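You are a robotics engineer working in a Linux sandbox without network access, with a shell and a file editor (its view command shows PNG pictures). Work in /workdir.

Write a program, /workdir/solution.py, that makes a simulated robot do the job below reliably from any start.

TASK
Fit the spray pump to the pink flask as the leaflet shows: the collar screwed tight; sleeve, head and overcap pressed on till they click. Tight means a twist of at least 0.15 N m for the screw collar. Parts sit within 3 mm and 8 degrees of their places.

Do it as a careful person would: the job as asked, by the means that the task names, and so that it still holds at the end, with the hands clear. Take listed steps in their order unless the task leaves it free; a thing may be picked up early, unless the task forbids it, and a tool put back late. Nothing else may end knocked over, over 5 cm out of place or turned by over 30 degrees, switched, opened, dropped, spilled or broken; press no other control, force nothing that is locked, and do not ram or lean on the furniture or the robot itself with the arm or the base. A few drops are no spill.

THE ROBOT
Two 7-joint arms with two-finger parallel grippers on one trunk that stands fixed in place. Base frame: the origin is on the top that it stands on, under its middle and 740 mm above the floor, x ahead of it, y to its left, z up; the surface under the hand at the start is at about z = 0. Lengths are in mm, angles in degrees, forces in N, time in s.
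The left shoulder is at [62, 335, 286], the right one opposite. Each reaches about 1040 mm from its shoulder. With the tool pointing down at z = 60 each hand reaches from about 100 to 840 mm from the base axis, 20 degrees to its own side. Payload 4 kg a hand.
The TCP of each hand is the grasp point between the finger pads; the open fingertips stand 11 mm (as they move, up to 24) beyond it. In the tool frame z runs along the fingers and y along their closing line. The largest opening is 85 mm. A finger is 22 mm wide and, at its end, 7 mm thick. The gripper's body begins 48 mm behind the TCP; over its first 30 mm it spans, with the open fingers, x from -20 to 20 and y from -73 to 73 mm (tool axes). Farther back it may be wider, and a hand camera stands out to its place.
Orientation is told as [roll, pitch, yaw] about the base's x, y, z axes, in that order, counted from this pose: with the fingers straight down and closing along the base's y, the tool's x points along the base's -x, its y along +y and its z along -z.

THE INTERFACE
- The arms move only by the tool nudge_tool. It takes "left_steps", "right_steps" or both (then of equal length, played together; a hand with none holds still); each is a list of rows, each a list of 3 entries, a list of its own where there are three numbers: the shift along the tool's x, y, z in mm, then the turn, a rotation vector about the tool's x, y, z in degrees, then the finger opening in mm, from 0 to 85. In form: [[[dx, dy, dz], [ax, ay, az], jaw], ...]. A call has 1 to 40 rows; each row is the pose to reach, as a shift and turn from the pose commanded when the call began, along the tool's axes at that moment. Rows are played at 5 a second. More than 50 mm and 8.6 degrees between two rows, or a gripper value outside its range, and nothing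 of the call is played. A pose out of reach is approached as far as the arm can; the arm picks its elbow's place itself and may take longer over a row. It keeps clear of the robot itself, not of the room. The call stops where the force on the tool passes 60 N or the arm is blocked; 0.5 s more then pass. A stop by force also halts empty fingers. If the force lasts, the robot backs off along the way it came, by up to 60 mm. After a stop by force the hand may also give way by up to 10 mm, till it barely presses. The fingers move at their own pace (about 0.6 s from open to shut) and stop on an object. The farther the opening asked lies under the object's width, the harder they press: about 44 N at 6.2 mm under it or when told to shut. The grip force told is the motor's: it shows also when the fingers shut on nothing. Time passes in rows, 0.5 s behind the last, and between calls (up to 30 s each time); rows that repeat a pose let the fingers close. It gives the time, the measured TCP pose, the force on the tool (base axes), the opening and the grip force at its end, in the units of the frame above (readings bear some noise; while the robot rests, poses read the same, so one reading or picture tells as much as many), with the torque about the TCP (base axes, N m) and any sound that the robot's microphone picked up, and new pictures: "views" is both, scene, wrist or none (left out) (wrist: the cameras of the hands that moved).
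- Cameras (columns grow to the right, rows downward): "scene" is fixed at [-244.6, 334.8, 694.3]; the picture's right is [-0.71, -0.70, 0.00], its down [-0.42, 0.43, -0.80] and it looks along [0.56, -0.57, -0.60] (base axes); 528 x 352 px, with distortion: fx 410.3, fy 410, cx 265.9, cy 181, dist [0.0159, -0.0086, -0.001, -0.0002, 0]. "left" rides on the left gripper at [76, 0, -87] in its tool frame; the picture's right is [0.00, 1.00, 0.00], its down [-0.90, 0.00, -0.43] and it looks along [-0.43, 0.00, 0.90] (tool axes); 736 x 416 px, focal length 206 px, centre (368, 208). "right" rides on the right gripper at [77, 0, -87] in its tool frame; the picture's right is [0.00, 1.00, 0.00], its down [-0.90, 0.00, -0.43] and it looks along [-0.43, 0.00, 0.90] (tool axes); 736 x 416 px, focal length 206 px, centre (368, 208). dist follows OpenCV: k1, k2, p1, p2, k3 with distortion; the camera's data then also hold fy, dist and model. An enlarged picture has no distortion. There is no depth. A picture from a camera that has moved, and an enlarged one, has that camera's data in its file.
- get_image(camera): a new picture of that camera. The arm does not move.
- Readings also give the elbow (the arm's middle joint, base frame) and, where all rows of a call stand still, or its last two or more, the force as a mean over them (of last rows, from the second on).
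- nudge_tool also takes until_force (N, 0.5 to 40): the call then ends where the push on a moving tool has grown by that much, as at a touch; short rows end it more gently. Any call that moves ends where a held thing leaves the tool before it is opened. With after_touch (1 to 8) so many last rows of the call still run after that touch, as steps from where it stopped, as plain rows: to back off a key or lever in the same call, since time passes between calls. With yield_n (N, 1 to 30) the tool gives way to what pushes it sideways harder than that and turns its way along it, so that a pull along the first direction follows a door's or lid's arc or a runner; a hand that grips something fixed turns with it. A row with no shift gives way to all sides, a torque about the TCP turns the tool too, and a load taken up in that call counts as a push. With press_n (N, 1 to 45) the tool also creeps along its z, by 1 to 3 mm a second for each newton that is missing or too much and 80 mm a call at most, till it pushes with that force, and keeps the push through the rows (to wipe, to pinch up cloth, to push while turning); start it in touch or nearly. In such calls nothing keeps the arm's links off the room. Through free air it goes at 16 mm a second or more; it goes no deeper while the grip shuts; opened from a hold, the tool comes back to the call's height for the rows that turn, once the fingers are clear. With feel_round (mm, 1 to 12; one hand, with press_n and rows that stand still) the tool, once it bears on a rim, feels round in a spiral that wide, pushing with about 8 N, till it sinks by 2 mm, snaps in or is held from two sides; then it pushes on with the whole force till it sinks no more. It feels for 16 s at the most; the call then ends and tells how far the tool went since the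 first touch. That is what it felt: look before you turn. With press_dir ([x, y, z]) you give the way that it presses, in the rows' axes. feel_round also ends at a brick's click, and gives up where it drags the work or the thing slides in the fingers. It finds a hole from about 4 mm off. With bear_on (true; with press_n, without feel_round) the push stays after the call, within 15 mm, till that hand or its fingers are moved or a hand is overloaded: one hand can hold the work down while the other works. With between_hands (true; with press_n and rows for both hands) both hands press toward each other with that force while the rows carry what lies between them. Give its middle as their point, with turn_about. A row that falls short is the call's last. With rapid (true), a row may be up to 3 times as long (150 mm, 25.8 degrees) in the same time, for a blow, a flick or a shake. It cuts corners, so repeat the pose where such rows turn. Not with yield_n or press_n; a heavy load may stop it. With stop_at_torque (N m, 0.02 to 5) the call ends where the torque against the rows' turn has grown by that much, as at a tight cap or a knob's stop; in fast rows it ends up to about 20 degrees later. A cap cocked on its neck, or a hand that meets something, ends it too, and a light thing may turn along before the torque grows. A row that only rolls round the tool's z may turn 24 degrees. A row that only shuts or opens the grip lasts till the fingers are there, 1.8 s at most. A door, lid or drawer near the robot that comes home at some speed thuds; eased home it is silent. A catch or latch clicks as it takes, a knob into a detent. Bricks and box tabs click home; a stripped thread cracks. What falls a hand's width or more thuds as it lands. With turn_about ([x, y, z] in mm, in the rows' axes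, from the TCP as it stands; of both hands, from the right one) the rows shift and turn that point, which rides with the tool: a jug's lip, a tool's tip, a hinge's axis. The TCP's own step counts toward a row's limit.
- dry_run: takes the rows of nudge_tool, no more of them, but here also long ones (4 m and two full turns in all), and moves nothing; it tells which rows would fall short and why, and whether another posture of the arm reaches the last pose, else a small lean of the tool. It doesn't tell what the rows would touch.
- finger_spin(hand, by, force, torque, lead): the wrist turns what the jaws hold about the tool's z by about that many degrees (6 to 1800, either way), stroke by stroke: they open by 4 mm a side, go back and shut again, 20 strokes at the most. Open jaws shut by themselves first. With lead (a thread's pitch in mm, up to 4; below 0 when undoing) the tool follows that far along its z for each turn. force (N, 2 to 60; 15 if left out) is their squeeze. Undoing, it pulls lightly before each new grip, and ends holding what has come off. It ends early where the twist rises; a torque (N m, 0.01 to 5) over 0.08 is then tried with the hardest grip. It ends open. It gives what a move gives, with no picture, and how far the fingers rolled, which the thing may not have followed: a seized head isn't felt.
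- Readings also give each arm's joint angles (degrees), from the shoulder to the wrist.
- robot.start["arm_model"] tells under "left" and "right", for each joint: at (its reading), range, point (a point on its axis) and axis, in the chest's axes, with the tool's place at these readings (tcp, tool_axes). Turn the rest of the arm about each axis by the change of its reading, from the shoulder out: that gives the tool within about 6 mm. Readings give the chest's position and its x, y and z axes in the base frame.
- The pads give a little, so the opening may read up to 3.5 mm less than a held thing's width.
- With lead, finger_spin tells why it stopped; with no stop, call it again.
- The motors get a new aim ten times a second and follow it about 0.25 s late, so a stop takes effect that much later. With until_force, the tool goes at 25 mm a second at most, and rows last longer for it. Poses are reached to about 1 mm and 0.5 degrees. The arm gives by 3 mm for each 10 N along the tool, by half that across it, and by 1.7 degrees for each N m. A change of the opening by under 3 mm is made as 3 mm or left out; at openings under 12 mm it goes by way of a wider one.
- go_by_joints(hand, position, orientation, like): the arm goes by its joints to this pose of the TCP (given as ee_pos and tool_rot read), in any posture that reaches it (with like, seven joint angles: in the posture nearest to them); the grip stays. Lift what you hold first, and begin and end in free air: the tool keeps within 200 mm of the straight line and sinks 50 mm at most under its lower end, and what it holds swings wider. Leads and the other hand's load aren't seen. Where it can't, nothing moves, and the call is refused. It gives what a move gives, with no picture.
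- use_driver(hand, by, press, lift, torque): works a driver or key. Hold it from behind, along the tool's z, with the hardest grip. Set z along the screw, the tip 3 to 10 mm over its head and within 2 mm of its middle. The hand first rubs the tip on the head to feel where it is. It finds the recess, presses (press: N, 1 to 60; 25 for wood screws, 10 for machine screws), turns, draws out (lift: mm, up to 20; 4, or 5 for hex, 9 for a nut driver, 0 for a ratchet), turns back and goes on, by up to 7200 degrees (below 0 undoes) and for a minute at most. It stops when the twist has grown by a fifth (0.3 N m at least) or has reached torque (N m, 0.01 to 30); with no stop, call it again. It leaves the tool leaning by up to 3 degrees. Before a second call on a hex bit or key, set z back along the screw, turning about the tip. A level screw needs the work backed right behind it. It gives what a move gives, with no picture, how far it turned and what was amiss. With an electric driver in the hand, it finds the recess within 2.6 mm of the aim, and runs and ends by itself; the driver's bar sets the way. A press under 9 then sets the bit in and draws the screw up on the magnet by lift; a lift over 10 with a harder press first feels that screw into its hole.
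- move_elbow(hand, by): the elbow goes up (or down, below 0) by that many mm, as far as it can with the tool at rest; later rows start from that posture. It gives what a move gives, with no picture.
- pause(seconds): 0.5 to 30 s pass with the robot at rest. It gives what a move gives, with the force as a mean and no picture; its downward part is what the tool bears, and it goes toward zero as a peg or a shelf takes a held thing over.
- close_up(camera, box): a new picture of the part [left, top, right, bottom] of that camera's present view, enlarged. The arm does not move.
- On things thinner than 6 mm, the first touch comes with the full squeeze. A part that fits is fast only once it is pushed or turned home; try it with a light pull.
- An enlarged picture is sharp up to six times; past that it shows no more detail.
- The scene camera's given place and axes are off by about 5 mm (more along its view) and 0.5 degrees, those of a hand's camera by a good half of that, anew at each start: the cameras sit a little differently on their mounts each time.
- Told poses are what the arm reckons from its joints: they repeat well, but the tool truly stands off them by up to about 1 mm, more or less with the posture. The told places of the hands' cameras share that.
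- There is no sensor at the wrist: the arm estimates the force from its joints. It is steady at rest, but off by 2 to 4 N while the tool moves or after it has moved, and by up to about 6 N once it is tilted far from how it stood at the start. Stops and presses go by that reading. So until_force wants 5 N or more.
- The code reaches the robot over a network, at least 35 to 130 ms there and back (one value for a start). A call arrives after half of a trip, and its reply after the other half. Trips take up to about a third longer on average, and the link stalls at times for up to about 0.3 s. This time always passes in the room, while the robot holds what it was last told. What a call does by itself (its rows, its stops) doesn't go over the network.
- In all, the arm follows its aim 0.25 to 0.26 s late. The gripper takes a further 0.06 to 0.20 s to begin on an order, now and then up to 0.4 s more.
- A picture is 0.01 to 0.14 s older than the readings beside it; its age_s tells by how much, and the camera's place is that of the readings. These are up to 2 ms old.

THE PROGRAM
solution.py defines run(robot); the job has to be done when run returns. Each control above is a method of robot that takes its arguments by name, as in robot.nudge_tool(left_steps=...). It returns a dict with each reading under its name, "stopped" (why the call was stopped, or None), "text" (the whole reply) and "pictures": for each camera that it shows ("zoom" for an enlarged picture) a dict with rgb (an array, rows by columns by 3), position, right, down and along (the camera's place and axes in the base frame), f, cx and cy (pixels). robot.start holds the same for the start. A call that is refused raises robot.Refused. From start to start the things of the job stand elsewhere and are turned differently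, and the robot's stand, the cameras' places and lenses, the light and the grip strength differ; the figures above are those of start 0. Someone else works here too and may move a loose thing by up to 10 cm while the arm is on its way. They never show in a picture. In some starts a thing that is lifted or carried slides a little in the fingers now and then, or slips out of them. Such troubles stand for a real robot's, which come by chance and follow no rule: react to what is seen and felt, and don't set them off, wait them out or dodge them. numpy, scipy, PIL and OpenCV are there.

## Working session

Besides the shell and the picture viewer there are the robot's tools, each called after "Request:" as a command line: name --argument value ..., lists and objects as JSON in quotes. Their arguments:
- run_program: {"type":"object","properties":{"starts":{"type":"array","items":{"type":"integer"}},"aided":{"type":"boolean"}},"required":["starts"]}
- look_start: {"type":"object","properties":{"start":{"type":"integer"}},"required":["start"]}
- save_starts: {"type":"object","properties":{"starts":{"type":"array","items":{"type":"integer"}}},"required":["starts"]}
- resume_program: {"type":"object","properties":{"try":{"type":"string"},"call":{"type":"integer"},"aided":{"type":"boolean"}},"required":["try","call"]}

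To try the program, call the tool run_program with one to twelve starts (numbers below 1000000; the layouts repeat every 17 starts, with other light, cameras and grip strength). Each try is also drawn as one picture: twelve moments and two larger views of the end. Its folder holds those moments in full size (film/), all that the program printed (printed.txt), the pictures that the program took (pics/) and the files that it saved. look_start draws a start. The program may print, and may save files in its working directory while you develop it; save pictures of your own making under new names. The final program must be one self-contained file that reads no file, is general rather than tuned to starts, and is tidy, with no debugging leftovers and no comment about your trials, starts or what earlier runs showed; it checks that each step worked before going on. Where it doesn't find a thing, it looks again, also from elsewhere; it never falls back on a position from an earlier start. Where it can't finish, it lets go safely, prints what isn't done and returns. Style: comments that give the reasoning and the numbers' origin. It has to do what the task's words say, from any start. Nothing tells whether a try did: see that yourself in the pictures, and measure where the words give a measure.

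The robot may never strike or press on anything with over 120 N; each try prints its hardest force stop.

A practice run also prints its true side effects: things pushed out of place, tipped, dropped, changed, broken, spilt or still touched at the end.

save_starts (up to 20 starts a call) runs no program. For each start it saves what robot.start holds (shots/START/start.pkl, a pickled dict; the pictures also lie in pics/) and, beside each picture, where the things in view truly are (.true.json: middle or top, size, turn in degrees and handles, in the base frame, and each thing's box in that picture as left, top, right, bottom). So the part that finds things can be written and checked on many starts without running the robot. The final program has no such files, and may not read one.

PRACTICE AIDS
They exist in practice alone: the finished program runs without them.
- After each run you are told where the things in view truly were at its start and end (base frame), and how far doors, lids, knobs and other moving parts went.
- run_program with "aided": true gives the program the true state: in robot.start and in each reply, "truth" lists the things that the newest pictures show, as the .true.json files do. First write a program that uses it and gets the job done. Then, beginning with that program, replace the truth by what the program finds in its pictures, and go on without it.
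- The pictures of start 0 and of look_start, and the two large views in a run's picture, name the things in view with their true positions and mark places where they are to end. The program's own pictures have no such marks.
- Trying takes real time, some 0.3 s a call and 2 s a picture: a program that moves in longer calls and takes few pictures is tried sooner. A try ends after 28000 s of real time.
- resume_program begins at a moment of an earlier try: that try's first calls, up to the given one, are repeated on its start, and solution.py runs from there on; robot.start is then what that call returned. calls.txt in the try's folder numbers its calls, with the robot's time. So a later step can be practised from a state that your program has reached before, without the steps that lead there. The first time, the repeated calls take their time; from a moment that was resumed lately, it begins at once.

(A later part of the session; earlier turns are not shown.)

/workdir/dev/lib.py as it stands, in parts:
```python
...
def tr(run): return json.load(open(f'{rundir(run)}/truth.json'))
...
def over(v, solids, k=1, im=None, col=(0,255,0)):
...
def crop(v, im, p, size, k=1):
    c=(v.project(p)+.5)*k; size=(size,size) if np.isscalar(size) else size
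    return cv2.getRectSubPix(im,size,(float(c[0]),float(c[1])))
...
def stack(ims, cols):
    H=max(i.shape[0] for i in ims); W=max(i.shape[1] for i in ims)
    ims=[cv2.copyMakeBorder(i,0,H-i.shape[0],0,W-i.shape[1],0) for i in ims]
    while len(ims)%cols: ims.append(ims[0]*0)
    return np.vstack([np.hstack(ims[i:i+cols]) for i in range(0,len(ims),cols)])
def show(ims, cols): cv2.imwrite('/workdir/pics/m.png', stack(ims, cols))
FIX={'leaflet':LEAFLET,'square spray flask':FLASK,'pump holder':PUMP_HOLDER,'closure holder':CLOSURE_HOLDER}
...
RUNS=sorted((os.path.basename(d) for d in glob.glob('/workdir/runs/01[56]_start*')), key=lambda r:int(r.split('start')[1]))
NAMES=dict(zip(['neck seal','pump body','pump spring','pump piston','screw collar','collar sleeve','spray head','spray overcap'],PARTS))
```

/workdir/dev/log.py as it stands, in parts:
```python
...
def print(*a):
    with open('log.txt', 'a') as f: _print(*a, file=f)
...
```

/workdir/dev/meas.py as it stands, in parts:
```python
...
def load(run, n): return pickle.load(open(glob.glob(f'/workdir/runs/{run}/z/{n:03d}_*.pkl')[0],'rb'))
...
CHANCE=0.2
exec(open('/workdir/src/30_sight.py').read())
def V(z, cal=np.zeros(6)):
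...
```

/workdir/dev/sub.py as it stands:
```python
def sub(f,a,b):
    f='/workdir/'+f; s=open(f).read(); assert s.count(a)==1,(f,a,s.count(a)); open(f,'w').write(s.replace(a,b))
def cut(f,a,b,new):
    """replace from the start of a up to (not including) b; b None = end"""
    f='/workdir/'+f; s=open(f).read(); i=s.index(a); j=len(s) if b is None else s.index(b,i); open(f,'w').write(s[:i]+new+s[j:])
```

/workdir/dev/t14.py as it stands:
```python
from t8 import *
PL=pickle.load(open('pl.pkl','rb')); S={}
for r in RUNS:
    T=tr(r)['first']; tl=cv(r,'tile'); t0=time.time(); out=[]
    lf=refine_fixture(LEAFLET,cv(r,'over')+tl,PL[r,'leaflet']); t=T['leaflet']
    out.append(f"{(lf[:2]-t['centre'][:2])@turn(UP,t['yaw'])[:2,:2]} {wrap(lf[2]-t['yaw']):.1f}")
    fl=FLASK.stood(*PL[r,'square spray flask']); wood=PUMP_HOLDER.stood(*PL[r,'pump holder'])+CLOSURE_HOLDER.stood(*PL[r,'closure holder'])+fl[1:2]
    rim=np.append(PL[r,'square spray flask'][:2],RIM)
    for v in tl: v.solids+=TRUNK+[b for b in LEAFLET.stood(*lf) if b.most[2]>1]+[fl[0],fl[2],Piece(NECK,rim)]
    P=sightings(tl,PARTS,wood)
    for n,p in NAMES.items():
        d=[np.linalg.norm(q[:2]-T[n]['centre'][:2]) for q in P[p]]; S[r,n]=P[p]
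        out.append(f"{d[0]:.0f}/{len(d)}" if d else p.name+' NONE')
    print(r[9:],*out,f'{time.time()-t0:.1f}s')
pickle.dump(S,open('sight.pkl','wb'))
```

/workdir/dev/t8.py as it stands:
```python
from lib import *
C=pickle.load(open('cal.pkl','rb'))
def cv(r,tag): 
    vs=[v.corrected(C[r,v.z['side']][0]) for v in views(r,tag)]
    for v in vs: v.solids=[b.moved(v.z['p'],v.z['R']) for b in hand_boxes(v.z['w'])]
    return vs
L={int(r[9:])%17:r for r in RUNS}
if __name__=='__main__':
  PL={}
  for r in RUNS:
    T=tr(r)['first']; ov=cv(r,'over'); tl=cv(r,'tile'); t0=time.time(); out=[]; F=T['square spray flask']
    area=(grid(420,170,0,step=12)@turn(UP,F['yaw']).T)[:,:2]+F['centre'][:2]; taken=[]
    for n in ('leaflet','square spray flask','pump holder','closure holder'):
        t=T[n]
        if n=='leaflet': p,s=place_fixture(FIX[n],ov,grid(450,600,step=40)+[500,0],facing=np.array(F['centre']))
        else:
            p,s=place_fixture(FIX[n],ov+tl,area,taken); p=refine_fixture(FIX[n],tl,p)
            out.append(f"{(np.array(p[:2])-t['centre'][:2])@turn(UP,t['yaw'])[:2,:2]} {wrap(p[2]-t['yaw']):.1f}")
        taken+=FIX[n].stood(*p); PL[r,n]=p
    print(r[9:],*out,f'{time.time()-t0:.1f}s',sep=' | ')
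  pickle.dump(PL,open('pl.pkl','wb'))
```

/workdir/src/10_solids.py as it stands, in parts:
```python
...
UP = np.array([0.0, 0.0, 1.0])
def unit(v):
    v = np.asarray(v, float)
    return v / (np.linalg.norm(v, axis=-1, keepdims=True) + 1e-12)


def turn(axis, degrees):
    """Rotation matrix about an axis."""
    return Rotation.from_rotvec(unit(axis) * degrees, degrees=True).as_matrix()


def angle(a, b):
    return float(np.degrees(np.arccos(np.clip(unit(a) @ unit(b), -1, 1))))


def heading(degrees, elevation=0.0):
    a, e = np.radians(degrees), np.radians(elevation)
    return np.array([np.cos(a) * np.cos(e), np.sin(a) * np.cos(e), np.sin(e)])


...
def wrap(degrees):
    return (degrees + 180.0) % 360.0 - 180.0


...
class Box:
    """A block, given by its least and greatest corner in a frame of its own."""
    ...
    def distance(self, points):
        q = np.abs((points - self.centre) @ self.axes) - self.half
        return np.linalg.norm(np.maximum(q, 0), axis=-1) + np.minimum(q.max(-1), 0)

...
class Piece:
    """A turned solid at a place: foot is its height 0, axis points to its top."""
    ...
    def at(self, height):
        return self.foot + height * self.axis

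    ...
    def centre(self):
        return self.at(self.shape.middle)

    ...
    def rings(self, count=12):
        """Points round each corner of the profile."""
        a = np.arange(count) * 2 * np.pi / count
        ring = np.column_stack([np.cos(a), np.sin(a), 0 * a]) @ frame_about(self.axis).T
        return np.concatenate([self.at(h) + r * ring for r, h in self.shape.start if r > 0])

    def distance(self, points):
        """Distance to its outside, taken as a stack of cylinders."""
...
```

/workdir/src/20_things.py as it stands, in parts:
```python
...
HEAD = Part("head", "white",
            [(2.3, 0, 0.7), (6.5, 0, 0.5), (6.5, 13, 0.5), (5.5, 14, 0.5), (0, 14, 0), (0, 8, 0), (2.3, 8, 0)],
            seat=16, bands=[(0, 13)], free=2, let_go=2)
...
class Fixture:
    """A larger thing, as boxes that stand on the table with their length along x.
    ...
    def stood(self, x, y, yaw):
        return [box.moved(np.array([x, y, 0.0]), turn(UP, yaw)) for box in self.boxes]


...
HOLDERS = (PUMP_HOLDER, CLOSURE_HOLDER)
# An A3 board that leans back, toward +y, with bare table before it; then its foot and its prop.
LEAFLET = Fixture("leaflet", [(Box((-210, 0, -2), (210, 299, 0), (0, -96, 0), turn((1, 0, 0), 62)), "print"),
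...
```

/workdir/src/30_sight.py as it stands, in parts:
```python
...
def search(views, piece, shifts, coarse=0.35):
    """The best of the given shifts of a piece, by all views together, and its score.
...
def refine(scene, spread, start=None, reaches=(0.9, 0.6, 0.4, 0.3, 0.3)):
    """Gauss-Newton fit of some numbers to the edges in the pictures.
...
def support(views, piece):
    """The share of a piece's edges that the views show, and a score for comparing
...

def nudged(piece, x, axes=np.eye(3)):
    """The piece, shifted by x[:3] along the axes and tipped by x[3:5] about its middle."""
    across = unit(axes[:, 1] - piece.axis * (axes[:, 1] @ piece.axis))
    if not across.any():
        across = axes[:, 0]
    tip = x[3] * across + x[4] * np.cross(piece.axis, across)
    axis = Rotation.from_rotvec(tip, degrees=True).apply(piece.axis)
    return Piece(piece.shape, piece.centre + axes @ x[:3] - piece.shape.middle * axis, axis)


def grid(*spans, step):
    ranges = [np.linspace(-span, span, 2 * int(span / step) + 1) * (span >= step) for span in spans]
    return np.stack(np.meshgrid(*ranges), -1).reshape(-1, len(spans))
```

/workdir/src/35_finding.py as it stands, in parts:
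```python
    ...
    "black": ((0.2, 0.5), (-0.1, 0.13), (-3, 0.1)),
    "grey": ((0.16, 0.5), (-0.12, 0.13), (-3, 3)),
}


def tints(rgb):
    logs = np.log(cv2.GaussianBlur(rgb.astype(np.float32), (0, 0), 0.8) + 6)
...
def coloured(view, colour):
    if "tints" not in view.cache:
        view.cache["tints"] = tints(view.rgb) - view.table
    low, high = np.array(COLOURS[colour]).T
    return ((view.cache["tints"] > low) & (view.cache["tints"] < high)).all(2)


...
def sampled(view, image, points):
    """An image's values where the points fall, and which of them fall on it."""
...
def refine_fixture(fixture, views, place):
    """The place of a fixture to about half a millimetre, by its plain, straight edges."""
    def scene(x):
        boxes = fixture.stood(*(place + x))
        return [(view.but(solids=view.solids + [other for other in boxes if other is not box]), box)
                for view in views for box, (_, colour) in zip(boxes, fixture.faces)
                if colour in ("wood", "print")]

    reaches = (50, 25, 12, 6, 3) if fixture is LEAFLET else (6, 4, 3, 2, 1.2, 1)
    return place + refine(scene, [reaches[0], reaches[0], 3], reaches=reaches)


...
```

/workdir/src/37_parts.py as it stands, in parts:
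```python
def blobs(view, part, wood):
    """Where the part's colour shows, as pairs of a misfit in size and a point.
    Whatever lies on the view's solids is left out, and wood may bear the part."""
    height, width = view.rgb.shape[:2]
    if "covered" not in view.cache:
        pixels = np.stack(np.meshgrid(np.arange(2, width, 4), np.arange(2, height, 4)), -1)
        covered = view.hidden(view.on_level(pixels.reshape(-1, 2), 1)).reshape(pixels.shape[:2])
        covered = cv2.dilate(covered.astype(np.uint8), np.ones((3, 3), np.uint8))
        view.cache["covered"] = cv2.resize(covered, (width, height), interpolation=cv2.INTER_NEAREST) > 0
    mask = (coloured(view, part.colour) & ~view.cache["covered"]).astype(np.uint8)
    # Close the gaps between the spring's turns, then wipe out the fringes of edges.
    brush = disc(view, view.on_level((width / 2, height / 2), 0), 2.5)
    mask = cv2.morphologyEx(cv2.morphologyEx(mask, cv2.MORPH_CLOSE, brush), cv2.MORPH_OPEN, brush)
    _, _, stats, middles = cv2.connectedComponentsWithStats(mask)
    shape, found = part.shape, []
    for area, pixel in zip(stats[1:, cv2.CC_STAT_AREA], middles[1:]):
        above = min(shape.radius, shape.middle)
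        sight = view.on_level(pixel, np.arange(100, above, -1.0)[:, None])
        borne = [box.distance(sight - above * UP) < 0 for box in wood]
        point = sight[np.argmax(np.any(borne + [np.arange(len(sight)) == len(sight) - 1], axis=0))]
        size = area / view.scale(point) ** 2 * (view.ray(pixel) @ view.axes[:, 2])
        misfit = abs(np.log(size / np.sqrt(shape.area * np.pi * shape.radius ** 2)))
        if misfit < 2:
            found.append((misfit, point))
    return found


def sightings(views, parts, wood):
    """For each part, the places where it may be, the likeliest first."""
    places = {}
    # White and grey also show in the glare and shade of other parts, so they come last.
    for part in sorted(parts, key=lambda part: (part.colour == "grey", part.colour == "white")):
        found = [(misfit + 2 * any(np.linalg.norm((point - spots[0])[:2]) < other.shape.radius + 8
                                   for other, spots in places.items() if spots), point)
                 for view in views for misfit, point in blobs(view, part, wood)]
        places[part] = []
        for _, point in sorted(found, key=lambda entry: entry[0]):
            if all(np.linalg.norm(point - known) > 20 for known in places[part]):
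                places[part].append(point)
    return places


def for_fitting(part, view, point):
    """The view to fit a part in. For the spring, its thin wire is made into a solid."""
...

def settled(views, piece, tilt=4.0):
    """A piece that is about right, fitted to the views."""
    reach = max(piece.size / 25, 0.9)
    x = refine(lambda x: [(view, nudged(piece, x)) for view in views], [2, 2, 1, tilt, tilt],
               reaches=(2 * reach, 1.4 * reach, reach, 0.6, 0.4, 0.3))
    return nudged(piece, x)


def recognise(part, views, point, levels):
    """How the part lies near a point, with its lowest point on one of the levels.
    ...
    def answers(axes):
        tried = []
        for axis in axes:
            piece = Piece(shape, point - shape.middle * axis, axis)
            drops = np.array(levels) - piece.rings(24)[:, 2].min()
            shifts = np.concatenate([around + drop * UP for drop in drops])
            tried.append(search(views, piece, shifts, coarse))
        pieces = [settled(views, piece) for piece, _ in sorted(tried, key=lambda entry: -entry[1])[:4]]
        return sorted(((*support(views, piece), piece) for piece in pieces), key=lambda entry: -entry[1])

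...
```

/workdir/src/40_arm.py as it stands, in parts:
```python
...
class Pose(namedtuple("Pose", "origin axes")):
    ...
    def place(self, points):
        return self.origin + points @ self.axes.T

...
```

View /workdir/pics/m.png

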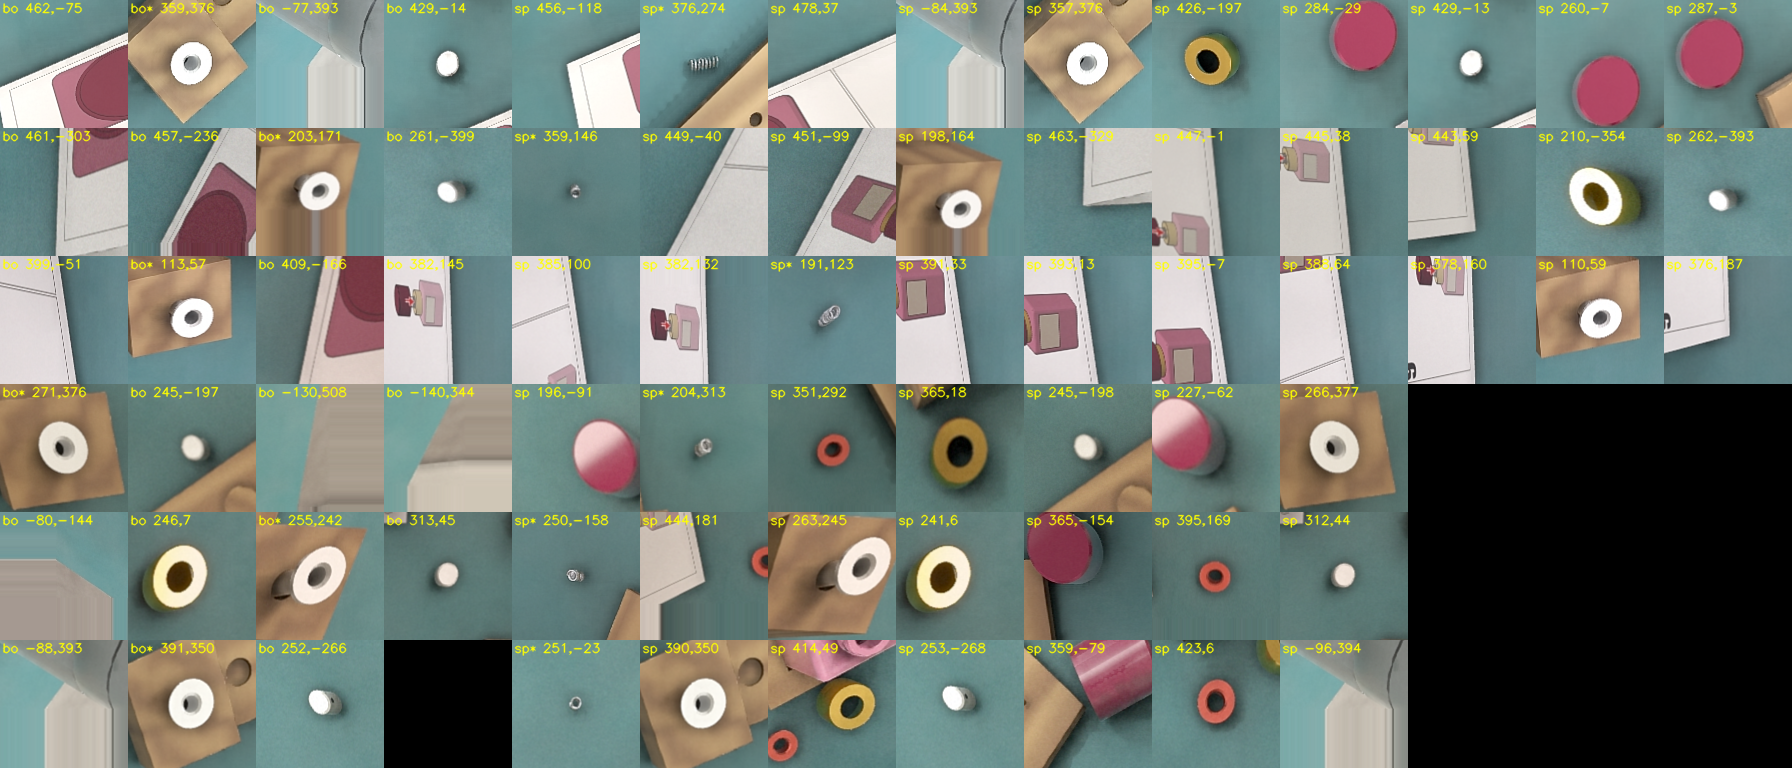

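```bash
cd /workdir/dev && python3 - <<'E'
from sub import *
sub('src/35_finding.py','''                for view in views for box, (_, colour) in zip(boxes, fixture.faces)
                if colour in ("wood", "print")]

    reaches = (50, 25, 12, 6, 3) if fixture is LEAFLET else (6, 4, 3, 2, 1.2, 1)
    return place + refine(scene, [reaches[0], reaches[0], 3], reaches=reaches)
''','''                for view in views for box, (_, colour) in zip(boxes, fixture.faces) if colour == "wood"]

    return place + refine(scene, [5, 5, 3], reaches=(6, 4, 3, 2, 1.2, 1))
''')
sub('src/35_finding.py','by its plain, straight edges','by the edges of its wooden blocks')
cut('src/20_things.py','# An A3 board','TABLE = ','''# An A3 board that leans back, toward +y, with bare table before it. It is placed by colour
# alone, so the hands keep off a wider board, as well as off its foot and its prop.
LEAN = (0, -96, 0), turn((1, 0, 0), 62)
LEAFLET = Fixture("leaflet", [(Box((-210, 0, -2), (210, 299, 0), *LEAN), "print"),
                              (Box((-210, -140, -1), (210, -100, 0)), "table")],
                  [Box((-250, 0, -8), (250, 310, 0), *LEAN), Box((-230, -96, 0), (230, 105, 6)),
                   Box((-230, 0, 0), (230, 105, 170))])
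''')
cut('src/37_parts.py','    _, _, stats, middles','        above = ','''    _, labels, stats, middles = cv2.connectedComponentsWithStats(mask)
    ground = coloured(view, "table") | coloured(view, "wood")
    shape, found = part.shape, []
    for label, (area, pixel) in enumerate(zip(stats[1:, cv2.CC_STAT_AREA], middles[1:]), 1):
''')
sub('src/37_parts.py','''        if misfit < 2:
            found.append((misfit, point))''','''        # A part has table or wood all round it; shade and fringes lie against something else.
        near = cv2.dilate((labels == label).astype(np.uint8), brush)
        rim = cv2.dilate(near, brush, iterations=2) > near
        misfit += 4 * (1 - ground[rim].mean()) if rim.any() else np.inf
        if misfit < 3:
            found.append((misfit, point))''')
sub('dev/t14.py','''    lf=refine_fixture(LEAFLET,cv(r,'over')+tl,PL[r,'leaflet']); t=T['leaflet']
    out.append(f"{(lf[:2]-t['centre'][:2])@turn(UP,t['yaw'])[:2,:2]} {wrap(lf[2]-t['yaw']):.1f}")
''','''    lf=PL[r,'leaflet']
''')
E
python3 t14.py
cat > t16.py <<'E'
from t8 import *
from multiprocessing import Pool
PL=pickle.load(open('pl.pkl','rb')); S=pickle.load(open('sight.pkl','rb'))
def job(r):
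    T=tr(r)['last']; T0=tr(r)['first']; out=[]; R={}
    for n,p in NAMES.items():
        t0=time.time(); vs=cv(r,n.split()[1]); t=T[n]
        if len(vs)<2: out.append(p.name+' noviews'); continue
        q=min(S[r,n],key=lambda q:np.linalg.norm(q[:2]-T0[n]['centre'][:2])); levels={0.}; W=[]
        for m in ('square spray flask','pump holder','closure holder'):
            bs=FIX[m].stood(*PL[r,m]); W+=bs
            near=[b for b in bs if b.distance(np.append(q[:2],b.centre[2])[None])[0]<8]
            levels|={round(b.most[2]) for b in near}|set(FIX[m].floors if near else ())
        for v in vs: v.solids+=W
        f=recognise(p,vs,q,sorted(levels)); su,sc,pc=f[0]
        alt=[e for e in f if angle(e[2].axis,pc.axis)>15]
        mid=pc.at((p.shape.low+p.shape.high)/2); R[n]=pc
        out.append(f"{p.name[-4:]} {np.linalg.norm(mid-t['centre']):.1f},{pc.tilt-t['tilt']:.0f} s{su:.2f}/{alt[0][1]/sc if alt else 0:.2f}"+(f" {time.time()-t0:.0f}s" if time.time()-t0>2 else ''))
    return r,out,R
if __name__=='__main__':
    RR={}
    with Pool(2) as P:
        for r,out,R in P.imap(job,RUNS): print(int(r[9:])%17,*out,sep='|'); RR[r]={n:(p.foot,p.axis) for n,p in R.items()}
    pickle.dump(RR,open('rec.pkl','wb'))
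E
OMP_NUM_THREADS=1 python3 t16.py
```

```text
17 2/1 4/4 1/6 3/1 2/2 1/1 2/3 3/1 2.0s
18 2/1 2/4 1/9 1/1 4/4 0/1 1/3 4/1 1.9s
19 1/1 2/2 1/5 4/1 5/2 1/1 5/2 15/2 1.9s
20 1/1 1/3 2/7 1/1 4/3 1/1 1/3 3/1 1.9s
21 1/1 5/4 3/6 1/1 1/1 2/1 2/3 3/1 2.0s
22 1/1 2/3 0/5 2/1 2/3 1/1 2/2 5/1 1.9s
23 2/1 215/3 4/7 1/1 3/2 0/1 175/3 4/1 1.9s
24 2/1 2/3 2/7 0/1 2/1 1/1 1/3 5/1 1.9s
25 3/1 0/5 1/6 5/1 3/3 1/1 2/4 overcap NONE 1.9s
26 1/1 207/4 1/5 1/1 2/2 sleeve NONE 205/4 1/1 1.9s
27 4/1 2/4 1/9 2/1 1/3 1/1 2/4 3/1 1.9s
28 4/1 7/4 1/8 0/1 3/4 2/1 0/4 6/1 2.0s
29 1/1 3/3 0/6 4/1 3/1 0/1 4/2 0/1 1.9s
30 1/1 4/3 1/5 1/1 4/2 1/1 1/3 5/1 1.9s
31 1/1 4/3 0/4 1/1 1/2 1/1 1/4 1/1 1.9s
32 3/1 5/4 3/7 2/1 2/3 2/1 3/2 5/1 1.9s
33 1/1 3/4 2/6 1/1 2/2 0/1 4/3 4/1 1.9s
0|seal 0.8,1 s0.77/0.30|body 23.5,145 s0.10/1.31 3s|ring 0.6,1 s0.69/1.00|ston 0.3,0 s0.83/0.10|llar 0.7,0 s0.74/0.62|eeve 1.4,0 s0.77/0.46|head 1.0,0 s0.76/0.80|rcap 1.0,1 s0.70/0.74
1|seal 0.7,1 s0.80/0.44|body 19.0,142 s0.22/1.94 3s|ring 1.1,1 s0.69/1.00|ston 0.3,0 s0.84/0.06|llar 0.5,-0 s0.73/0.27|eeve 0.8,0 s0.77/0.45|head 0.7,0 s0.70/0.81|rcap 1.0,0 s0.77/0.78
2|seal 1.7,1 s0.78/0.30|body 19.6,144 s0.01/1.41 3s|ring 0.8,1 s0.67/1.00|ston 1.6,0 s0.83/0.09|llar 1.7,0 s0.72/0.45|eeve 1.3,2 s0.56/0.27|head 0.7,1 s0.60/0.69|rcap 0.9,-0 s0.66/0.64 2s
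3|seal 1.7,1 s0.77/0.29|body 74.8,166 s0.18/1.08 3s|ring 1.7,9 s0.55/0.86|ston 1.4,0 s0.82/0.02|llar 0.6,0 s0.75/0.36|eeve 0.3,0 s0.75/0.46|head 0.7,0 s0.58/0.73|rcap 0.9,0 s0.79/0.75
4|seal 1.0,1 s0.80/0.36|body 7.6,175 s0.10/3.04 3s|ring 0.9,0 s0.69/1.00|ston 0.6,0 s0.78/0.03|llar 0.6,0 s0.73/0.05|eeve 0.1,0 s0.76/0.37|head 0.9,0 s0.74/0.75|rcap 1.0,0 s0.76/0.79
5|seal 0.8,0 s0.74/0.30|body 16.2,133 s0.01/4.90 3s|ring 1.6,180 s0.70/1.00|ston 1.6,0 s0.83/0.03|llar 0.8,-0 s0.59/0.25 2s|eeve 0.5,0 s0.69/0.36|head 0.7,0 s0.73/0.78|rcap 1.0,0 s0.63/0.74
6|seal 1.1,1 s0.79/0.35|body 26.2,137 s0.19/1.71 3s|ring 0.9,179 s0.65/1.00|ston 1.0,0 s0.84/0.14|llar 0.7,0 s0.72/0.64|eeve 0.6,0 s0.76/0.40|head 64.9,1 s0.74/0.78|rcap 0.8,0 s0.77/0.78
7|seal 0.5,1 s0.74/0.33|body 1.1,1 s0.74/-0.03 3s|ring 0.5,179 s0.69/0.99|ston 0.7,0 s0.83/0.06|llar 0.9,0 s0.77/0.04|eeve 52.2,78 s0.09/1.00|head 0.3,0 s0.75/0.77|rcap 0.9,0 s0.80/0.80multiprocessing.pool.RemoteTraceback: 
"""
Traceback (most recent call last):
  File "/workdir/dev/t16.py", line 9, in job
    q=min(S[r,n],key=lambda q:np.linalg.norm(q[:2]-T0[n]['centre'][:2])); levels={0.}; W=[]
ValueError: min() iterable argument is empty
"""

The above exception was the direct cause of the following exception:

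Traceback (most recent call last):
  File "/workdir/dev/t16.py", line 23, in <module>
    for r,out,R in P.imap(job,RUNS): print(int(r[9:])%17,*out,sep='|'); RR[r]={n:(p.foot,p.axis) for n,p in R.items()}
                   ~~~~~~^^^^^^^^^^
ValueError: min() iterable argument is empty
```

```bash
cd /workdir/dev && python3 - <<'E'
from sub import *
sub('src/37_parts.py','''        # A part has table or wood all round it; shade and fringes lie against something else.
''','''        # A part has table or wood all round it. Shade and glare, which have no colour
        # either, lie against something else.
''')
sub('src/37_parts.py','misfit += 4 * (1 - ground[rim].mean()) if rim.any() else np.inf','misfit += (4 if part.colour in PALE else 1) * (1 - ground[rim].sum() / (rim.sum() + 1))')
sub('src/37_parts.py','''    places = {}
    # White and grey also show in the glare and shade of other parts, so they come last.
    for part in sorted(parts, key=lambda part: (part.colour == "grey", part.colour == "white")):
        found = [(misfit + 2 * any(np.linalg.norm((point - spots[0])[:2]) < other.shape.radius + 8
                                   for other, spots in places.items() if spots), point)
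                 for view in views for misfit, point in blobs(view, part, wood)]
''','''    seen = {part: [blob for view in views for blob in blobs(view, part, wood)] for part in parts}
    places = {}
    # The plainest parts choose first, and the others are unlikely to lie in the same place.
    for part in sorted(parts, key=lambda part: ((PALE + part.colour).index(part.colour) if False else 0)):
        found = [(misfit + 2 * any(np.linalg.norm((point - spots[0])[:2]) < other.shape.radius + 8
                                   for other, spots in places.items() if spots), point)
                 for misfit, point in seen[part]]
''')
sub('src/37_parts.py','''    for part in sorted(parts, key=lambda part: ((PALE + part.colour).index(part.colour) if False else 0)):
''','''    for part in sorted(parts, key=lambda part: (PALE.get(part.colour, 0),
                                                min((misfit for misfit, _ in seen[part]), default=0))):
''')
sub('src/35_finding.py','''    "grey": ((0.16, 0.5), (-0.12, 0.13), (-3, 3)),
}
''','''    "grey": ((0.16, 0.5), (-0.12, 0.13), (-3, 3)),
}
# The colourless ones, ranked by how easily they are mistaken.
PALE = {"black": 1, "white": 2, "grey": 3}
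''')
sub('src/37_parts.py','''            drops = np.array(levels) - piece.rings(24)[:, 2].min()
            shifts = np.concatenate([around + drop * UP for drop in drops])
            tried.append(search(views, piece, shifts, coarse))
''','''            for drop in np.array(levels) - piece.rings(24)[:, 2].min():
                tried.append(search(views, Piece(shape, piece.foot + drop * UP, axis), around, coarse))
''')
sub('dev/t16.py',"        if len(vs)<2:","        if len(vs)<2 or not S[r,n]:")
E
python3 t14.py | cut -c1-60 | paste - - ; OMP_NUM_THREADS=1 python3 t16.py
```

```text
17 2/1 4/4 1/6 3/1 2/2 1/1 2/3 3/1 1.9s	18 2/2 2/4 1/9 1/1 4/4 0/1 1/3 4/1 1.9s
19 1/1 2/2 1/5 5/1 5/2 1/1 5/2 6/2 1.8s	20 1/1 1/3 2/7 1/1 4/3 1/1 1/3 3/1 1.9s
21 1/1 5/4 3/6 1/1 1/1 2/1 2/3 3/1 1.9s	22 1/1 2/3 0/5 2/1 2/3 1/1 2/2 5/1 1.9s
23 2/1 5/3 4/7 1/1 3/2 0/1 3/3 4/1 1.9s	24 2/1 2/3 2/7 0/1 2/1 1/1 1/3 5/1 1.9s
25 4/1 0/5 1/6 5/1 3/3 1/1 2/4 4/1 1.9s	26 1/1 5/4 1/5 1/1 2/2 14/1 1/4 1/1 1.9s
27 4/1 2/4 1/9 2/1 1/2 1/1 2/4 3/1 1.9s	28 3/1 7/4 1/8 0/1 3/4 2/1 0/4 6/1 1.9s
29 1/1 3/3 0/6 4/1 3/1 0/1 4/2 0/1 1.9s	30 2/1 4/3 1/5 1/1 4/2 1/1 1/3 5/1 1.9s
31 1/2 4/3 0/4 1/1 1/2 1/1 1/4 1/1 1.8s	32 3/1 5/4 3/7 2/1 2/3 2/1 3/2 5/1 1.9s
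33 1/1 3/4 2/6 1/1 2/2 0/1 4/3 4/1 1.8s	
0|seal 0.8,1 s0.77/0.30|body 0.5,-0 s0.78/-0.06|ring 0.6,1 s0.69/1.00|ston 0.3,0 s0.83/0.10|llar 0.7,0 s0.74/0.62|eeve 1.4,0 s0.77/0.46|head 1.0,0 s0.76/0.80|rcap 1.0,1 s0.70/0.74
1|seal 0.7,1 s0.80/0.44|body 0.7,-0 s0.76/-0.11|ring 1.1,1 s0.69/1.00|ston 0.3,0 s0.84/0.01|llar 2.5,-12 s0.44/0.85 2s|eeve 0.8,0 s0.77/0.46|head 0.7,0 s0.70/0.81|rcap 1.0,0 s0.77/0.78
2|seal 1.7,1 s0.78/0.31|body 1.2,-0 s0.75/-0.12|ring 0.8,1 s0.67/1.00|ston 1.6,0 s0.83/0.16|llar 1.7,0 s0.72/0.45|eeve 1.3,2 s0.56/0.27|head 0.7,1 s0.60/0.69|rcap 0.9,-0 s0.66/0.64 3s
3|seal 1.7,1 s0.77/0.29|body 2.1,1 s0.67/-0.07|ring 1.7,9 s0.55/0.90 2s|ston 1.4,0 s0.82/0.10|llar 0.6,0 s0.75/0.36|eeve 0.3,0 s0.75/0.46|head 0.7,0 s0.58/0.73|rcap 0.9,0 s0.79/0.75
4|seal 1.0,1 s0.80/0.36|body 0.5,-0 s0.80/-0.01|ring 0.9,0 s0.69/1.00|ston 0.7,0 s0.78/0.01|llar 0.6,0 s0.73/0.05|eeve 0.1,0 s0.76/0.37|head 0.9,0 s0.74/0.75|rcap 1.0,0 s0.76/0.79
5|seal 0.8,0 s0.74/0.30|body 1.7,-0 s0.79/-0.06|ring 1.6,180 s0.70/1.00|ston 1.6,0 s0.83/0.32|llar 0.8,0 s0.59/0.21 3s|eeve 0.5,0 s0.69/0.36|head 0.7,0 s0.73/0.78|rcap 1.0,0 s0.63/0.74
6|seal 1.1,1 s0.79/0.35|body 0.8,-1 s0.52/-0.13|ring 0.9,179 s0.65/1.00|ston 1.0,0 s0.84/0.14|llar 0.7,0 s0.72/0.64|eeve 0.6,0 s0.76/0.40|head 64.9,1 s0.74/0.78|rcap 0.8,0 s0.77/0.77
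7|seal 0.5,1 s0.74/0.34|body 0.5,-1 s0.78/-0.06|ring 0.5,179 s0.69/0.98|ston 0.7,0 s0.83/0.02|llar 0.9,0 s0.77/0.04|eeve 52.2,78 s0.09/1.00 2s|head 0.3,0 s0.75/0.77|rcap 0.9,0 s0.80/0.80
8|seal 1.0,1 s0.79/0.31|body 1.0,0 s0.78/-0.11|ring 1.9,1 s0.59/0.98|ston 1.3,0 s0.83/0.03|llar 0.9,0 s0.71/0.66|eeve 0.6,0 s0.79/0.44|head 0.2,0 s0.75/0.80|rcap 0.8,0 s0.72/0.79
9|seal 0.8,0 s0.78/0.36|body 1.6,-0 s0.74/-0.10|ring 0.7,180 s0.61/1.00|ston 1.9,0 s0.69/0.06|llar 1.0,0 s0.74/0.26|eeve 1.0,1 s0.72/0.44|head 1.4,0 s0.70/0.84|rcap 1.1,0 s0.75/0.76
10|seal 0.9,0 s0.73/0.27|body 0.9,-0 s0.75/-0.10|ring 1.5,180 s0.73/1.00|ston 1.2,0 s0.81/0.08|llar 0.8,0 s0.73/0.38|eeve 0.9,0 s0.74/0.43|head 1.2,0 s0.75/0.79|rcap 1.2,0 s0.78/0.79
11|seal 0.8,1 s0.71/0.21|body 1.2,-0 s0.76/-0.06|ring 1.4,180 s0.71/1.00|ston 1.2,1 s0.81/0.02|llar 1.0,0 s0.67/0.06|eeve 1.1,0 s0.75/0.37|head 0.9,-0 s0.69/0.94 3s|rcap 0.9,0 s0.74/0.78
12|seal 1.7,1 s0.73/0.31|body 1.4,2 s0.60/-0.21|ring 0.5,1 s0.71/0.99|ston 3.1,1 s0.74/0.22|llar 0.2,-0 s0.65/0.60 3s|eeve 1.6,1 s0.69/0.39|head 0.3,0 s0.76/0.78|rcap 0.5,0 s0.65/0.49 3s
13|seal 0.9,1 s0.79/0.42|body 0.5,-0 s0.73/0.03|ring 1.1,180 s0.71/0.99|ston 0.7,0 s0.77/0.11|llar 0.4,0 s0.74/0.66|eeve 0.6,1 s0.77/0.41|head 0.7,0 s0.69/0.88|rcap 0.5,0 s0.75/0.76
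14|seal 0.3,1 s0.72/0.20|body 0.4,-0 s0.75/-0.10|ring 1.5,179 s0.71/0.99|ston 0.5,0 s0.82/0.09|llar 0.9,0 s0.67/0.26|eeve 0.6,0 s0.81/0.41|head 0.4,0 s0.71/0.80|rcap 1.5,0 s0.78/0.58 3s
15|seal 2.5,1 s0.70/0.24|body 0.9,-0 s0.63/-0.06|ring 2.3,178 s0.67/1.00|ston 1.6,0 s0.81/0.09|llar 1.6,0 s0.68/0.23|eeve 0.3,0 s0.75/0.45|head 0.6,0 s0.70/0.80|rcap 0.7,0 s0.70/0.80
16|seal 1.2,1 s0.78/0.35|body 1.3,-0 s0.77/-0.14|ring 1.2,1 s0.64/1.00|ston 0.3,0 s0.80/0.11|llar 1.1,0 s0.68/-0.03|eeve 0.5,0 s0.76/0.35 3s|head 0.7,0 s0.76/0.78|rcap 0.4,0 s0.73/0.74
```

```bash
cd /workdir/dev && cat > t17.py <<'E'
from t8 import *
RR=pickle.load(open('rec.pkl','rb')); S=pickle.load(open('sight.pkl','rb')); ims=[]
for l,n in ((1,'screw collar'),(3,'pump spring'),(11,'spray head'),(12,'pump piston'),(2,'collar sleeve')):
    r=L[l]; p=NAMES[n]; pc=Piece(p.shape,*RR[r][n]); print(l,n,pc.foot,pc.axis,tr(r)['last'][n],S[r,n][0])
    for v in cv(r,n.split()[1]):
        k=1 if p.shape.radius>10 else 2
        ims.append(crop(v,over(v,[pc],k=k),pc.centre,(360,330),k))
show(ims,5)
E
python3 t17.py
```

```text
1 screw collar [210.98 112.1   25.  ] [ 0.2  -0.06 -0.98] {'name': 'screw collar', 'centre': [211.0, 112.0, 13.0], 'size': [27.0, 27.0, 25.0], 'yaw': -135.0, 'tilt': 180, 'foot_top_z': [0.0, 25.0]} [207.18 112.51  12.  ]
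3 pump spring [368.53 267.1    4.04] [ 0.78  0.6  -0.16] {'name': 'pump spring', 'centre': [374.0, 272.0, 3.0], 'size': [6.0, 6.0, 18.0], 'yaw': -53.0, 'tilt': 90, 'foot_top_z': [-1.0, 7.0]} [375.61 273.55   4.  ]
11 spray head [319.23  -8.54   6.2 ] [ 1.   -0.01  0.  ] {'name': 'spray head', 'centre': [327.0, -9.0, 6.0], 'size': [13.0, 13.0, 14.0], 'yaw': -90.0, 'tilt': 90, 'foot_top_z': [-2.0, 14.0]} [326.89  -9.36   7.  ]
12 pump piston [307.32 241.11  15.65] [-0.01 -0.    1.  ] {'name': 'pump piston', 'centre': [310.0, 240.0, 30.0], 'size': [7.0, 7.0, 28.0], 'yaw': -127.0, 'tilt': 0, 'foot_top_z': [16.0, 44.0]} [305.84 239.77  23.  ]
2 collar sleeve [ 408.27 -179.55   -0.7 ] [-0.03 -0.02  1.  ] {'name': 'collar sleeve', 'centre': [408.0, -181.0, 11.0], 'size': [32.0, 32.0, 22.0], 'yaw': -24.0, 'tilt': 0, 'foot_top_z': [0.0, 23.0]} [ 407.55 -180.25   12.  ]
```

View /workdir/pics/m.png

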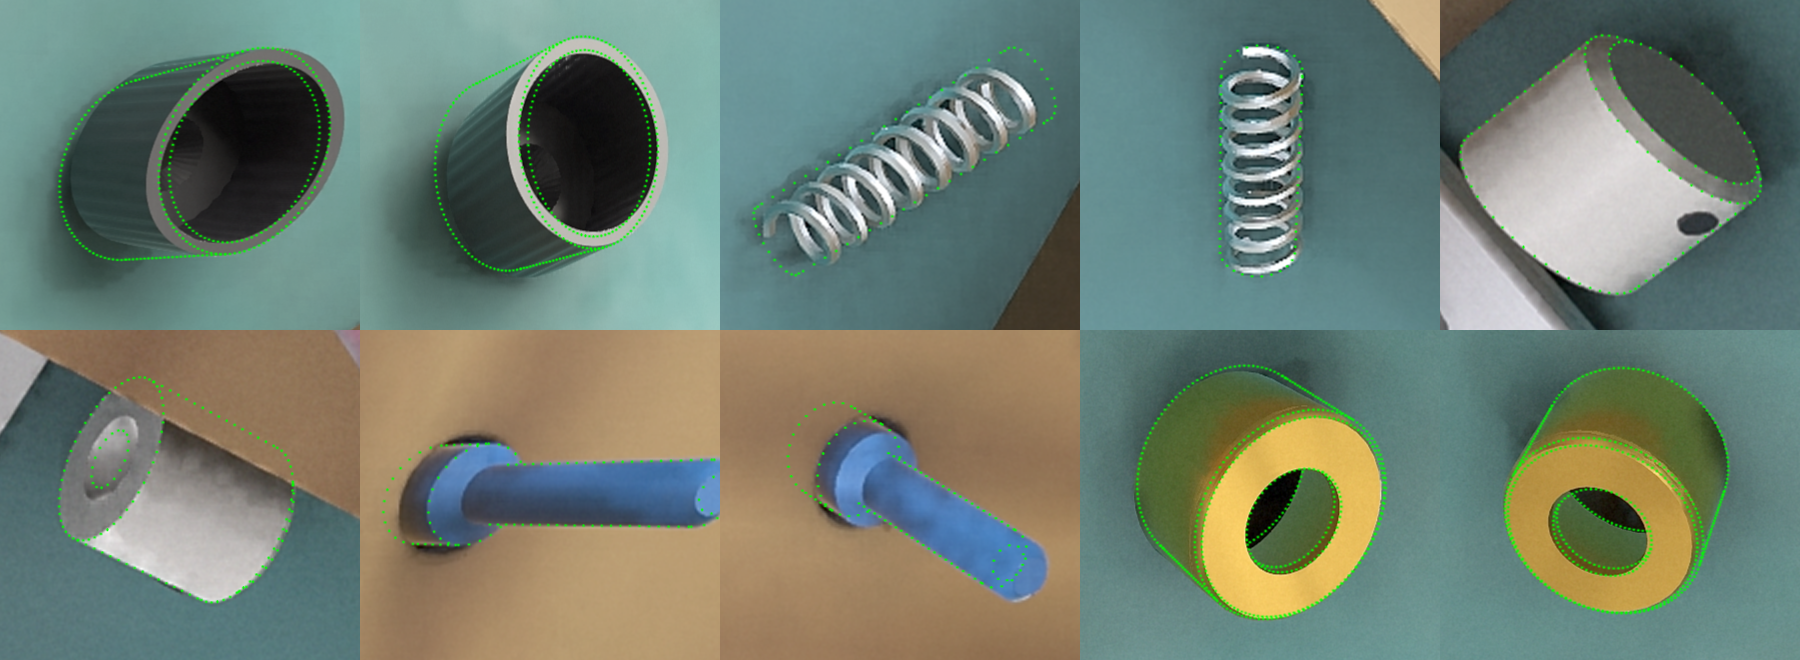

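```bash
cd /workdir/dev && python3 - <<'E'
from sub import *
cut('src/30_sight.py','def nudged(','def grid(','''def nudged(piece, x, axes=np.eye(3)):
    """The piece, shifted by x[:3] along the axes, and tipped about its middle: by x[3]
    about the third axis, as far as that lies across it, and by x[4] the other way."""
    across = np.cross(piece.axis, axes[:, 2])
    across = unit(across) if np.linalg.norm(across) > 1e-3 else axes[:, 0]
    tip = x[3] * np.cross(across, piece.axis) + x[4] * across
    axis = Rotation.from_rotvec(tip, degrees=True).apply(piece.axis)
    return Piece(piece.shape, piece.centre + axes @ x[:3] - piece.shape.middle * axis, axis)


''')
sub('src/20_things.py','''[(2.3, 0, 0.7), (6.5, 0, 0.5), (6.5, 13, 0.5), (5.5, 14, 0.5), (0, 14, 0), (0, 8, 0), (2.3, 8, 0)],''','''[(3.3, 0, 1), (6.5, 0, 0.5), (6.5, 13, 0.5), (5.5, 14, 0.5), (0, 14, 0),
             (0, 8, 0), (2.3, 8, 0), (2.3, 1, 0)],''')
cut('src/37_parts.py','def settled(',None,'''def settled(views, piece, tips):
    """A piece that is about right, fitted to the views. tips tells by how many degrees
    it may be off: turned about the vertical, and tipped."""
    reach = max(piece.size / 2 * np.radians(max(tips)), 0.5)
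    for reaches in ((reach, 0.7 * reach), (0.7, 0.5, 0.4, 0.3)):
        piece, _ = search(views, piece, grid(2, 2, 2, step=0.3))
        piece = nudged(piece, refine(lambda x: [(view, nudged(piece, x)) for view in views],
                                     [2, 2, 2, *tips], reaches=reaches))
    return piece


Answer = namedtuple("Answer", "score support piece")


def recognise(part, views, point, levels):
    """The ways the part may lie near a point, with its lowest spot on one of the
    levels, the best first. The last but one is the best turned end for end."""
    shape = part.shape
    views = [for_fitting(part, view, point) for view in views]
    coarse = float(np.clip(Piece(shape, point).size / 45, 0.35, 0.9))

    def answer(piece, tips):
        piece = settled(views, piece, tips)
        share, score = support(views, piece)
        # A part that stands or lies flat is likelier than one that leans.
        return Answer(score + 0.12 * abs(score) * (tips[1] < 1), share, piece), tips

    def answers(axes, tips):
        tried = []
        for axis in axes:
            piece = Piece(shape, point - shape.middle * axis, axis)
            for drop in np.array(levels) - piece.rings(24)[:, 2].min():
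                tried.append(search(views, Piece(shape, piece.foot + drop * UP, axis),
                                    grid(18, 18, 0, step=coarse), coarse))
        return [answer(piece, tips) for piece, _ in sorted(tried, key=lambda entry: -entry[1])[:4]]

    found = answers([UP, -UP], (0.02, 0.02))
    if max(entry.support for entry, _ in found) < 0.6:
        found += answers([heading(bearing) for bearing in range(0, 360, 8)], (5, 0.02))
        found += answers([heading(bearing, elevation) for elevation in range(-83, 84, 11)
                          for bearing in np.arange(0, 360, 11 / np.cos(np.radians(elevation)))], (6, 6))
    best, tips = max(found, key=lambda entry: entry[0].score)
    flipped, _ = answer(Piece(shape, best.piece.at(shape.high), -best.piece.axis), tips)
    return sorted([best, flipped], key=lambda entry: -entry.score)
''')
sub('src/37_parts.py','''    """The ways the part may lie near a point, with its lowest spot on one of the
    levels, the best first. The last but one is the best turned end for end."""''','''    """How the part lies near a point, with its lowest spot on one of the levels: the
    best answer, and then the one that has it turned end for end."""''')
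sub('dev/t16.py',"su,sc,pc=f[0]","sc,su,pc=f[0]")
sub('dev/t16.py',"/{alt[0][1]/sc if alt else 0:.2f}","/{sc-f[1].score:.0f}")
E
OMP_NUM_THREADS=1 python3 t16.py
```

```text
0|seal 0.7,0 s0.76/101|body 0.7,-1 s0.78/139|ring 0.6,0 s0.68/0|ston 0.3,0 s0.82/47|llar 0.7,0 s0.74/65|eeve 1.4,0 s0.78/147|head 1.0,0 s0.76/22|rcap 1.0,0 s0.69/57
1|seal 0.7,0 s0.80/85|body 0.9,-1 s0.75/131|ring 1.1,180 s0.69/0|ston 0.3,0 s0.84/52|llar 0.5,-0 s0.72/33|eeve 0.8,0 s0.77/154|head 0.7,0 s0.70/20|rcap 1.0,0 s0.77/59
2|seal 1.6,0 s0.77/100|body 1.6,-1 s0.75/128|ring 0.8,0 s0.66/0|ston 1.6,0 s0.83/49|llar 1.7,0 s0.71/60|eeve 1.3,0 s0.55/77 3s|head 0.3,4 s0.58/18 6s|rcap 0.8,-0 s0.65/65 3s
3|seal 1.7,0 s0.77/101|body 1.3,0 s0.69/113|ring 2.8,-0 s0.53/0 3s|ston 1.4,0 s0.82/45|llar 0.6,0 s0.75/69|eeve 0.3,0 s0.75/146|head 0.8,0 s0.58/20 4s|rcap 0.9,0 s0.78/63
4|seal 1.1,0 s0.80/98|body 1.0,-1 s0.79/150|ring 0.9,180 s0.69/0|ston 0.9,0 s0.75/44|llar 0.6,0 s0.73/66|eeve 0.1,0 s0.75/162|head 0.9,0 s0.74/24|rcap 1.0,0 s0.77/57
5|seal 0.8,0 s0.75/97|body 1.9,-1 s0.79/143|ring 1.7,180 s0.69/0|ston 1.6,0 s0.83/37|llar 0.7,1 s0.58/42 3s|eeve 0.6,0 s0.69/140|head 0.7,0 s0.73/23|rcap 1.0,0 s0.63/44
6|seal 1.1,0 s0.78/93|body 1.5,-1 s0.56/84 11s|ring 1.8,0 s0.65/0|ston 1.0,0 s0.84/47|llar 0.7,0 s0.71/58|eeve 0.7,0 s0.76/158|head 64.9,0 s0.75/23|rcap 0.9,0 s0.76/54
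7|seal 0.6,0 s0.74/97|body 0.5,-1 s0.78/139|ring 0.5,180 s0.68/0|ston 0.7,0 s0.83/50|llar 0.9,0 s0.77/65|eeve 54.0,76 s0.14/2 3s|head 0.3,0 s0.75/25|rcap 1.0,0 s0.79/54
8|seal 1.0,0 s0.78/104|body 0.3,-1 s0.76/137|ring 1.9,0 s0.59/0 3s|ston 1.3,0 s0.83/49|llar 0.9,0 s0.71/55|eeve 0.6,0 s0.78/158|head 0.2,0 s0.75/22|rcap 0.8,0 s0.73/51
9|seal 0.9,0 s0.78/94|body 1.6,-1 s0.72/121|ring 1.4,0 s0.63/1|ston 3.0,0 s0.75/40|llar 0.9,0 s0.73/63|eeve 1.0,0 s0.72/135|head 1.4,0 s0.70/18|rcap 1.1,0 s0.75/56
10|seal 0.9,0 s0.73/93|body 0.9,-1 s0.75/132|ring 1.6,0 s0.73/0|ston 1.2,0 s0.82/48|llar 0.8,0 s0.73/67|eeve 0.9,0 s0.74/147|head 1.2,0 s0.75/23|rcap 1.2,0 s0.78/56
11|seal 0.8,0 s0.71/110|body 1.5,-1 s0.74/128|ring 1.4,0 s0.71/0|ston 1.2,0 s0.81/46|llar 1.0,0 s0.67/57|eeve 1.1,0 s0.75/148|head 0.9,0 s0.70/12 4s|rcap 0.9,0 s0.73/50
12|seal 1.8,0 s0.71/87|body 1.5,-1 s0.58/89 11s|ring 0.5,0 s0.70/0|ston 3.2,0 s0.73/38|llar 0.2,-0 s0.65/79 3s|eeve 1.6,0 s0.67/129|head 0.3,0 s0.76/24|rcap 0.7,0 s0.66/56 3s
13|seal 0.9,0 s0.79/97|body 1.0,-1 s0.73/121|ring 1.1,0 s0.71/0|ston 0.7,0 s0.76/42|llar 0.3,0 s0.74/59|eeve 0.7,0 s0.76/149|head 0.7,0 s0.69/15|rcap 0.5,0 s0.74/53
14|seal 0.4,0 s0.72/105|body 0.7,-1 s0.75/129|ring 1.5,0 s0.71/0|ston 0.6,0 s0.82/45|llar 0.9,0 s0.67/60|eeve 0.6,0 s0.81/174|head 0.4,0 s0.71/21|rcap 1.5,0 s0.78/119 3s
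15|seal 2.5,0 s0.70/102|body 1.3,-1 s0.65/103|ring 2.4,0 s0.67/0|ston 1.6,0 s0.81/47|llar 1.6,0 s0.68/60|eeve 0.3,0 s0.75/147|head 0.6,0 s0.70/20|rcap 0.7,0 s0.68/49
16|seal 1.2,0 s0.77/94|body 1.0,-1 s0.77/135|ring 1.3,0 s0.64/0|ston 0.4,0 s0.80/44|llar 1.1,0 s0.68/118|eeve 0.5,-0 s0.76/132 3s|head 0.7,0 s0.76/25|rcap 0.4,0 s0.73/59
```

```bash
cd /workdir/dev
cat > t18.py <<'E'
from t8 import *
ims=[]
g=np.stack(np.meshgrid(np.arange(1000,-1000,-7.),np.arange(1400,-400,-7.)),-1)[...,::-1]; P=np.dstack([g,0*g[...,0]]).reshape(-1,3)
for l in range(17):
    r=L[l]; T=tr(r)['first']; tab=np.zeros(len(P),bool); seen=tab.copy()
    for v in cv(r,'over')+cv(r,'tile'):
        a,i=sampled(v,coloured(v,'table'),P); tab|=a>.5; seen|=i
    im=np.where(tab,200,np.where(seen,80,0)).astype('u1').reshape(g.shape[:2]); im=cv2.cvtColor(cv2.medianBlur(im,5),cv2.COLOR_GRAY2BGR)
    px=lambda p:(int((1000-p[1])/7),int((1400-p[0])/7))
    for n,t in T.items(): cv2.circle(im,px(t['centre']),2,(0,0,255),-1)
    for y in (330,0,-330): cv2.circle(im,px((60 if y else 0,y)),4,(255,0,0),-1)
    m=im[...,1]==200; ys=np.flatnonzero(m.sum(0)>25); xs=np.flatnonzero(m.sum(1)>25)
    ims.append(label(im,f'{l} x{1400-7*xs[-1]}..{1400-7*xs[0]} y{1000-7*ys[-1]}..{1000-7*ys[0]}'))
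show(ims,6)
E
python3 t18.py
```

```text
(no output)
```

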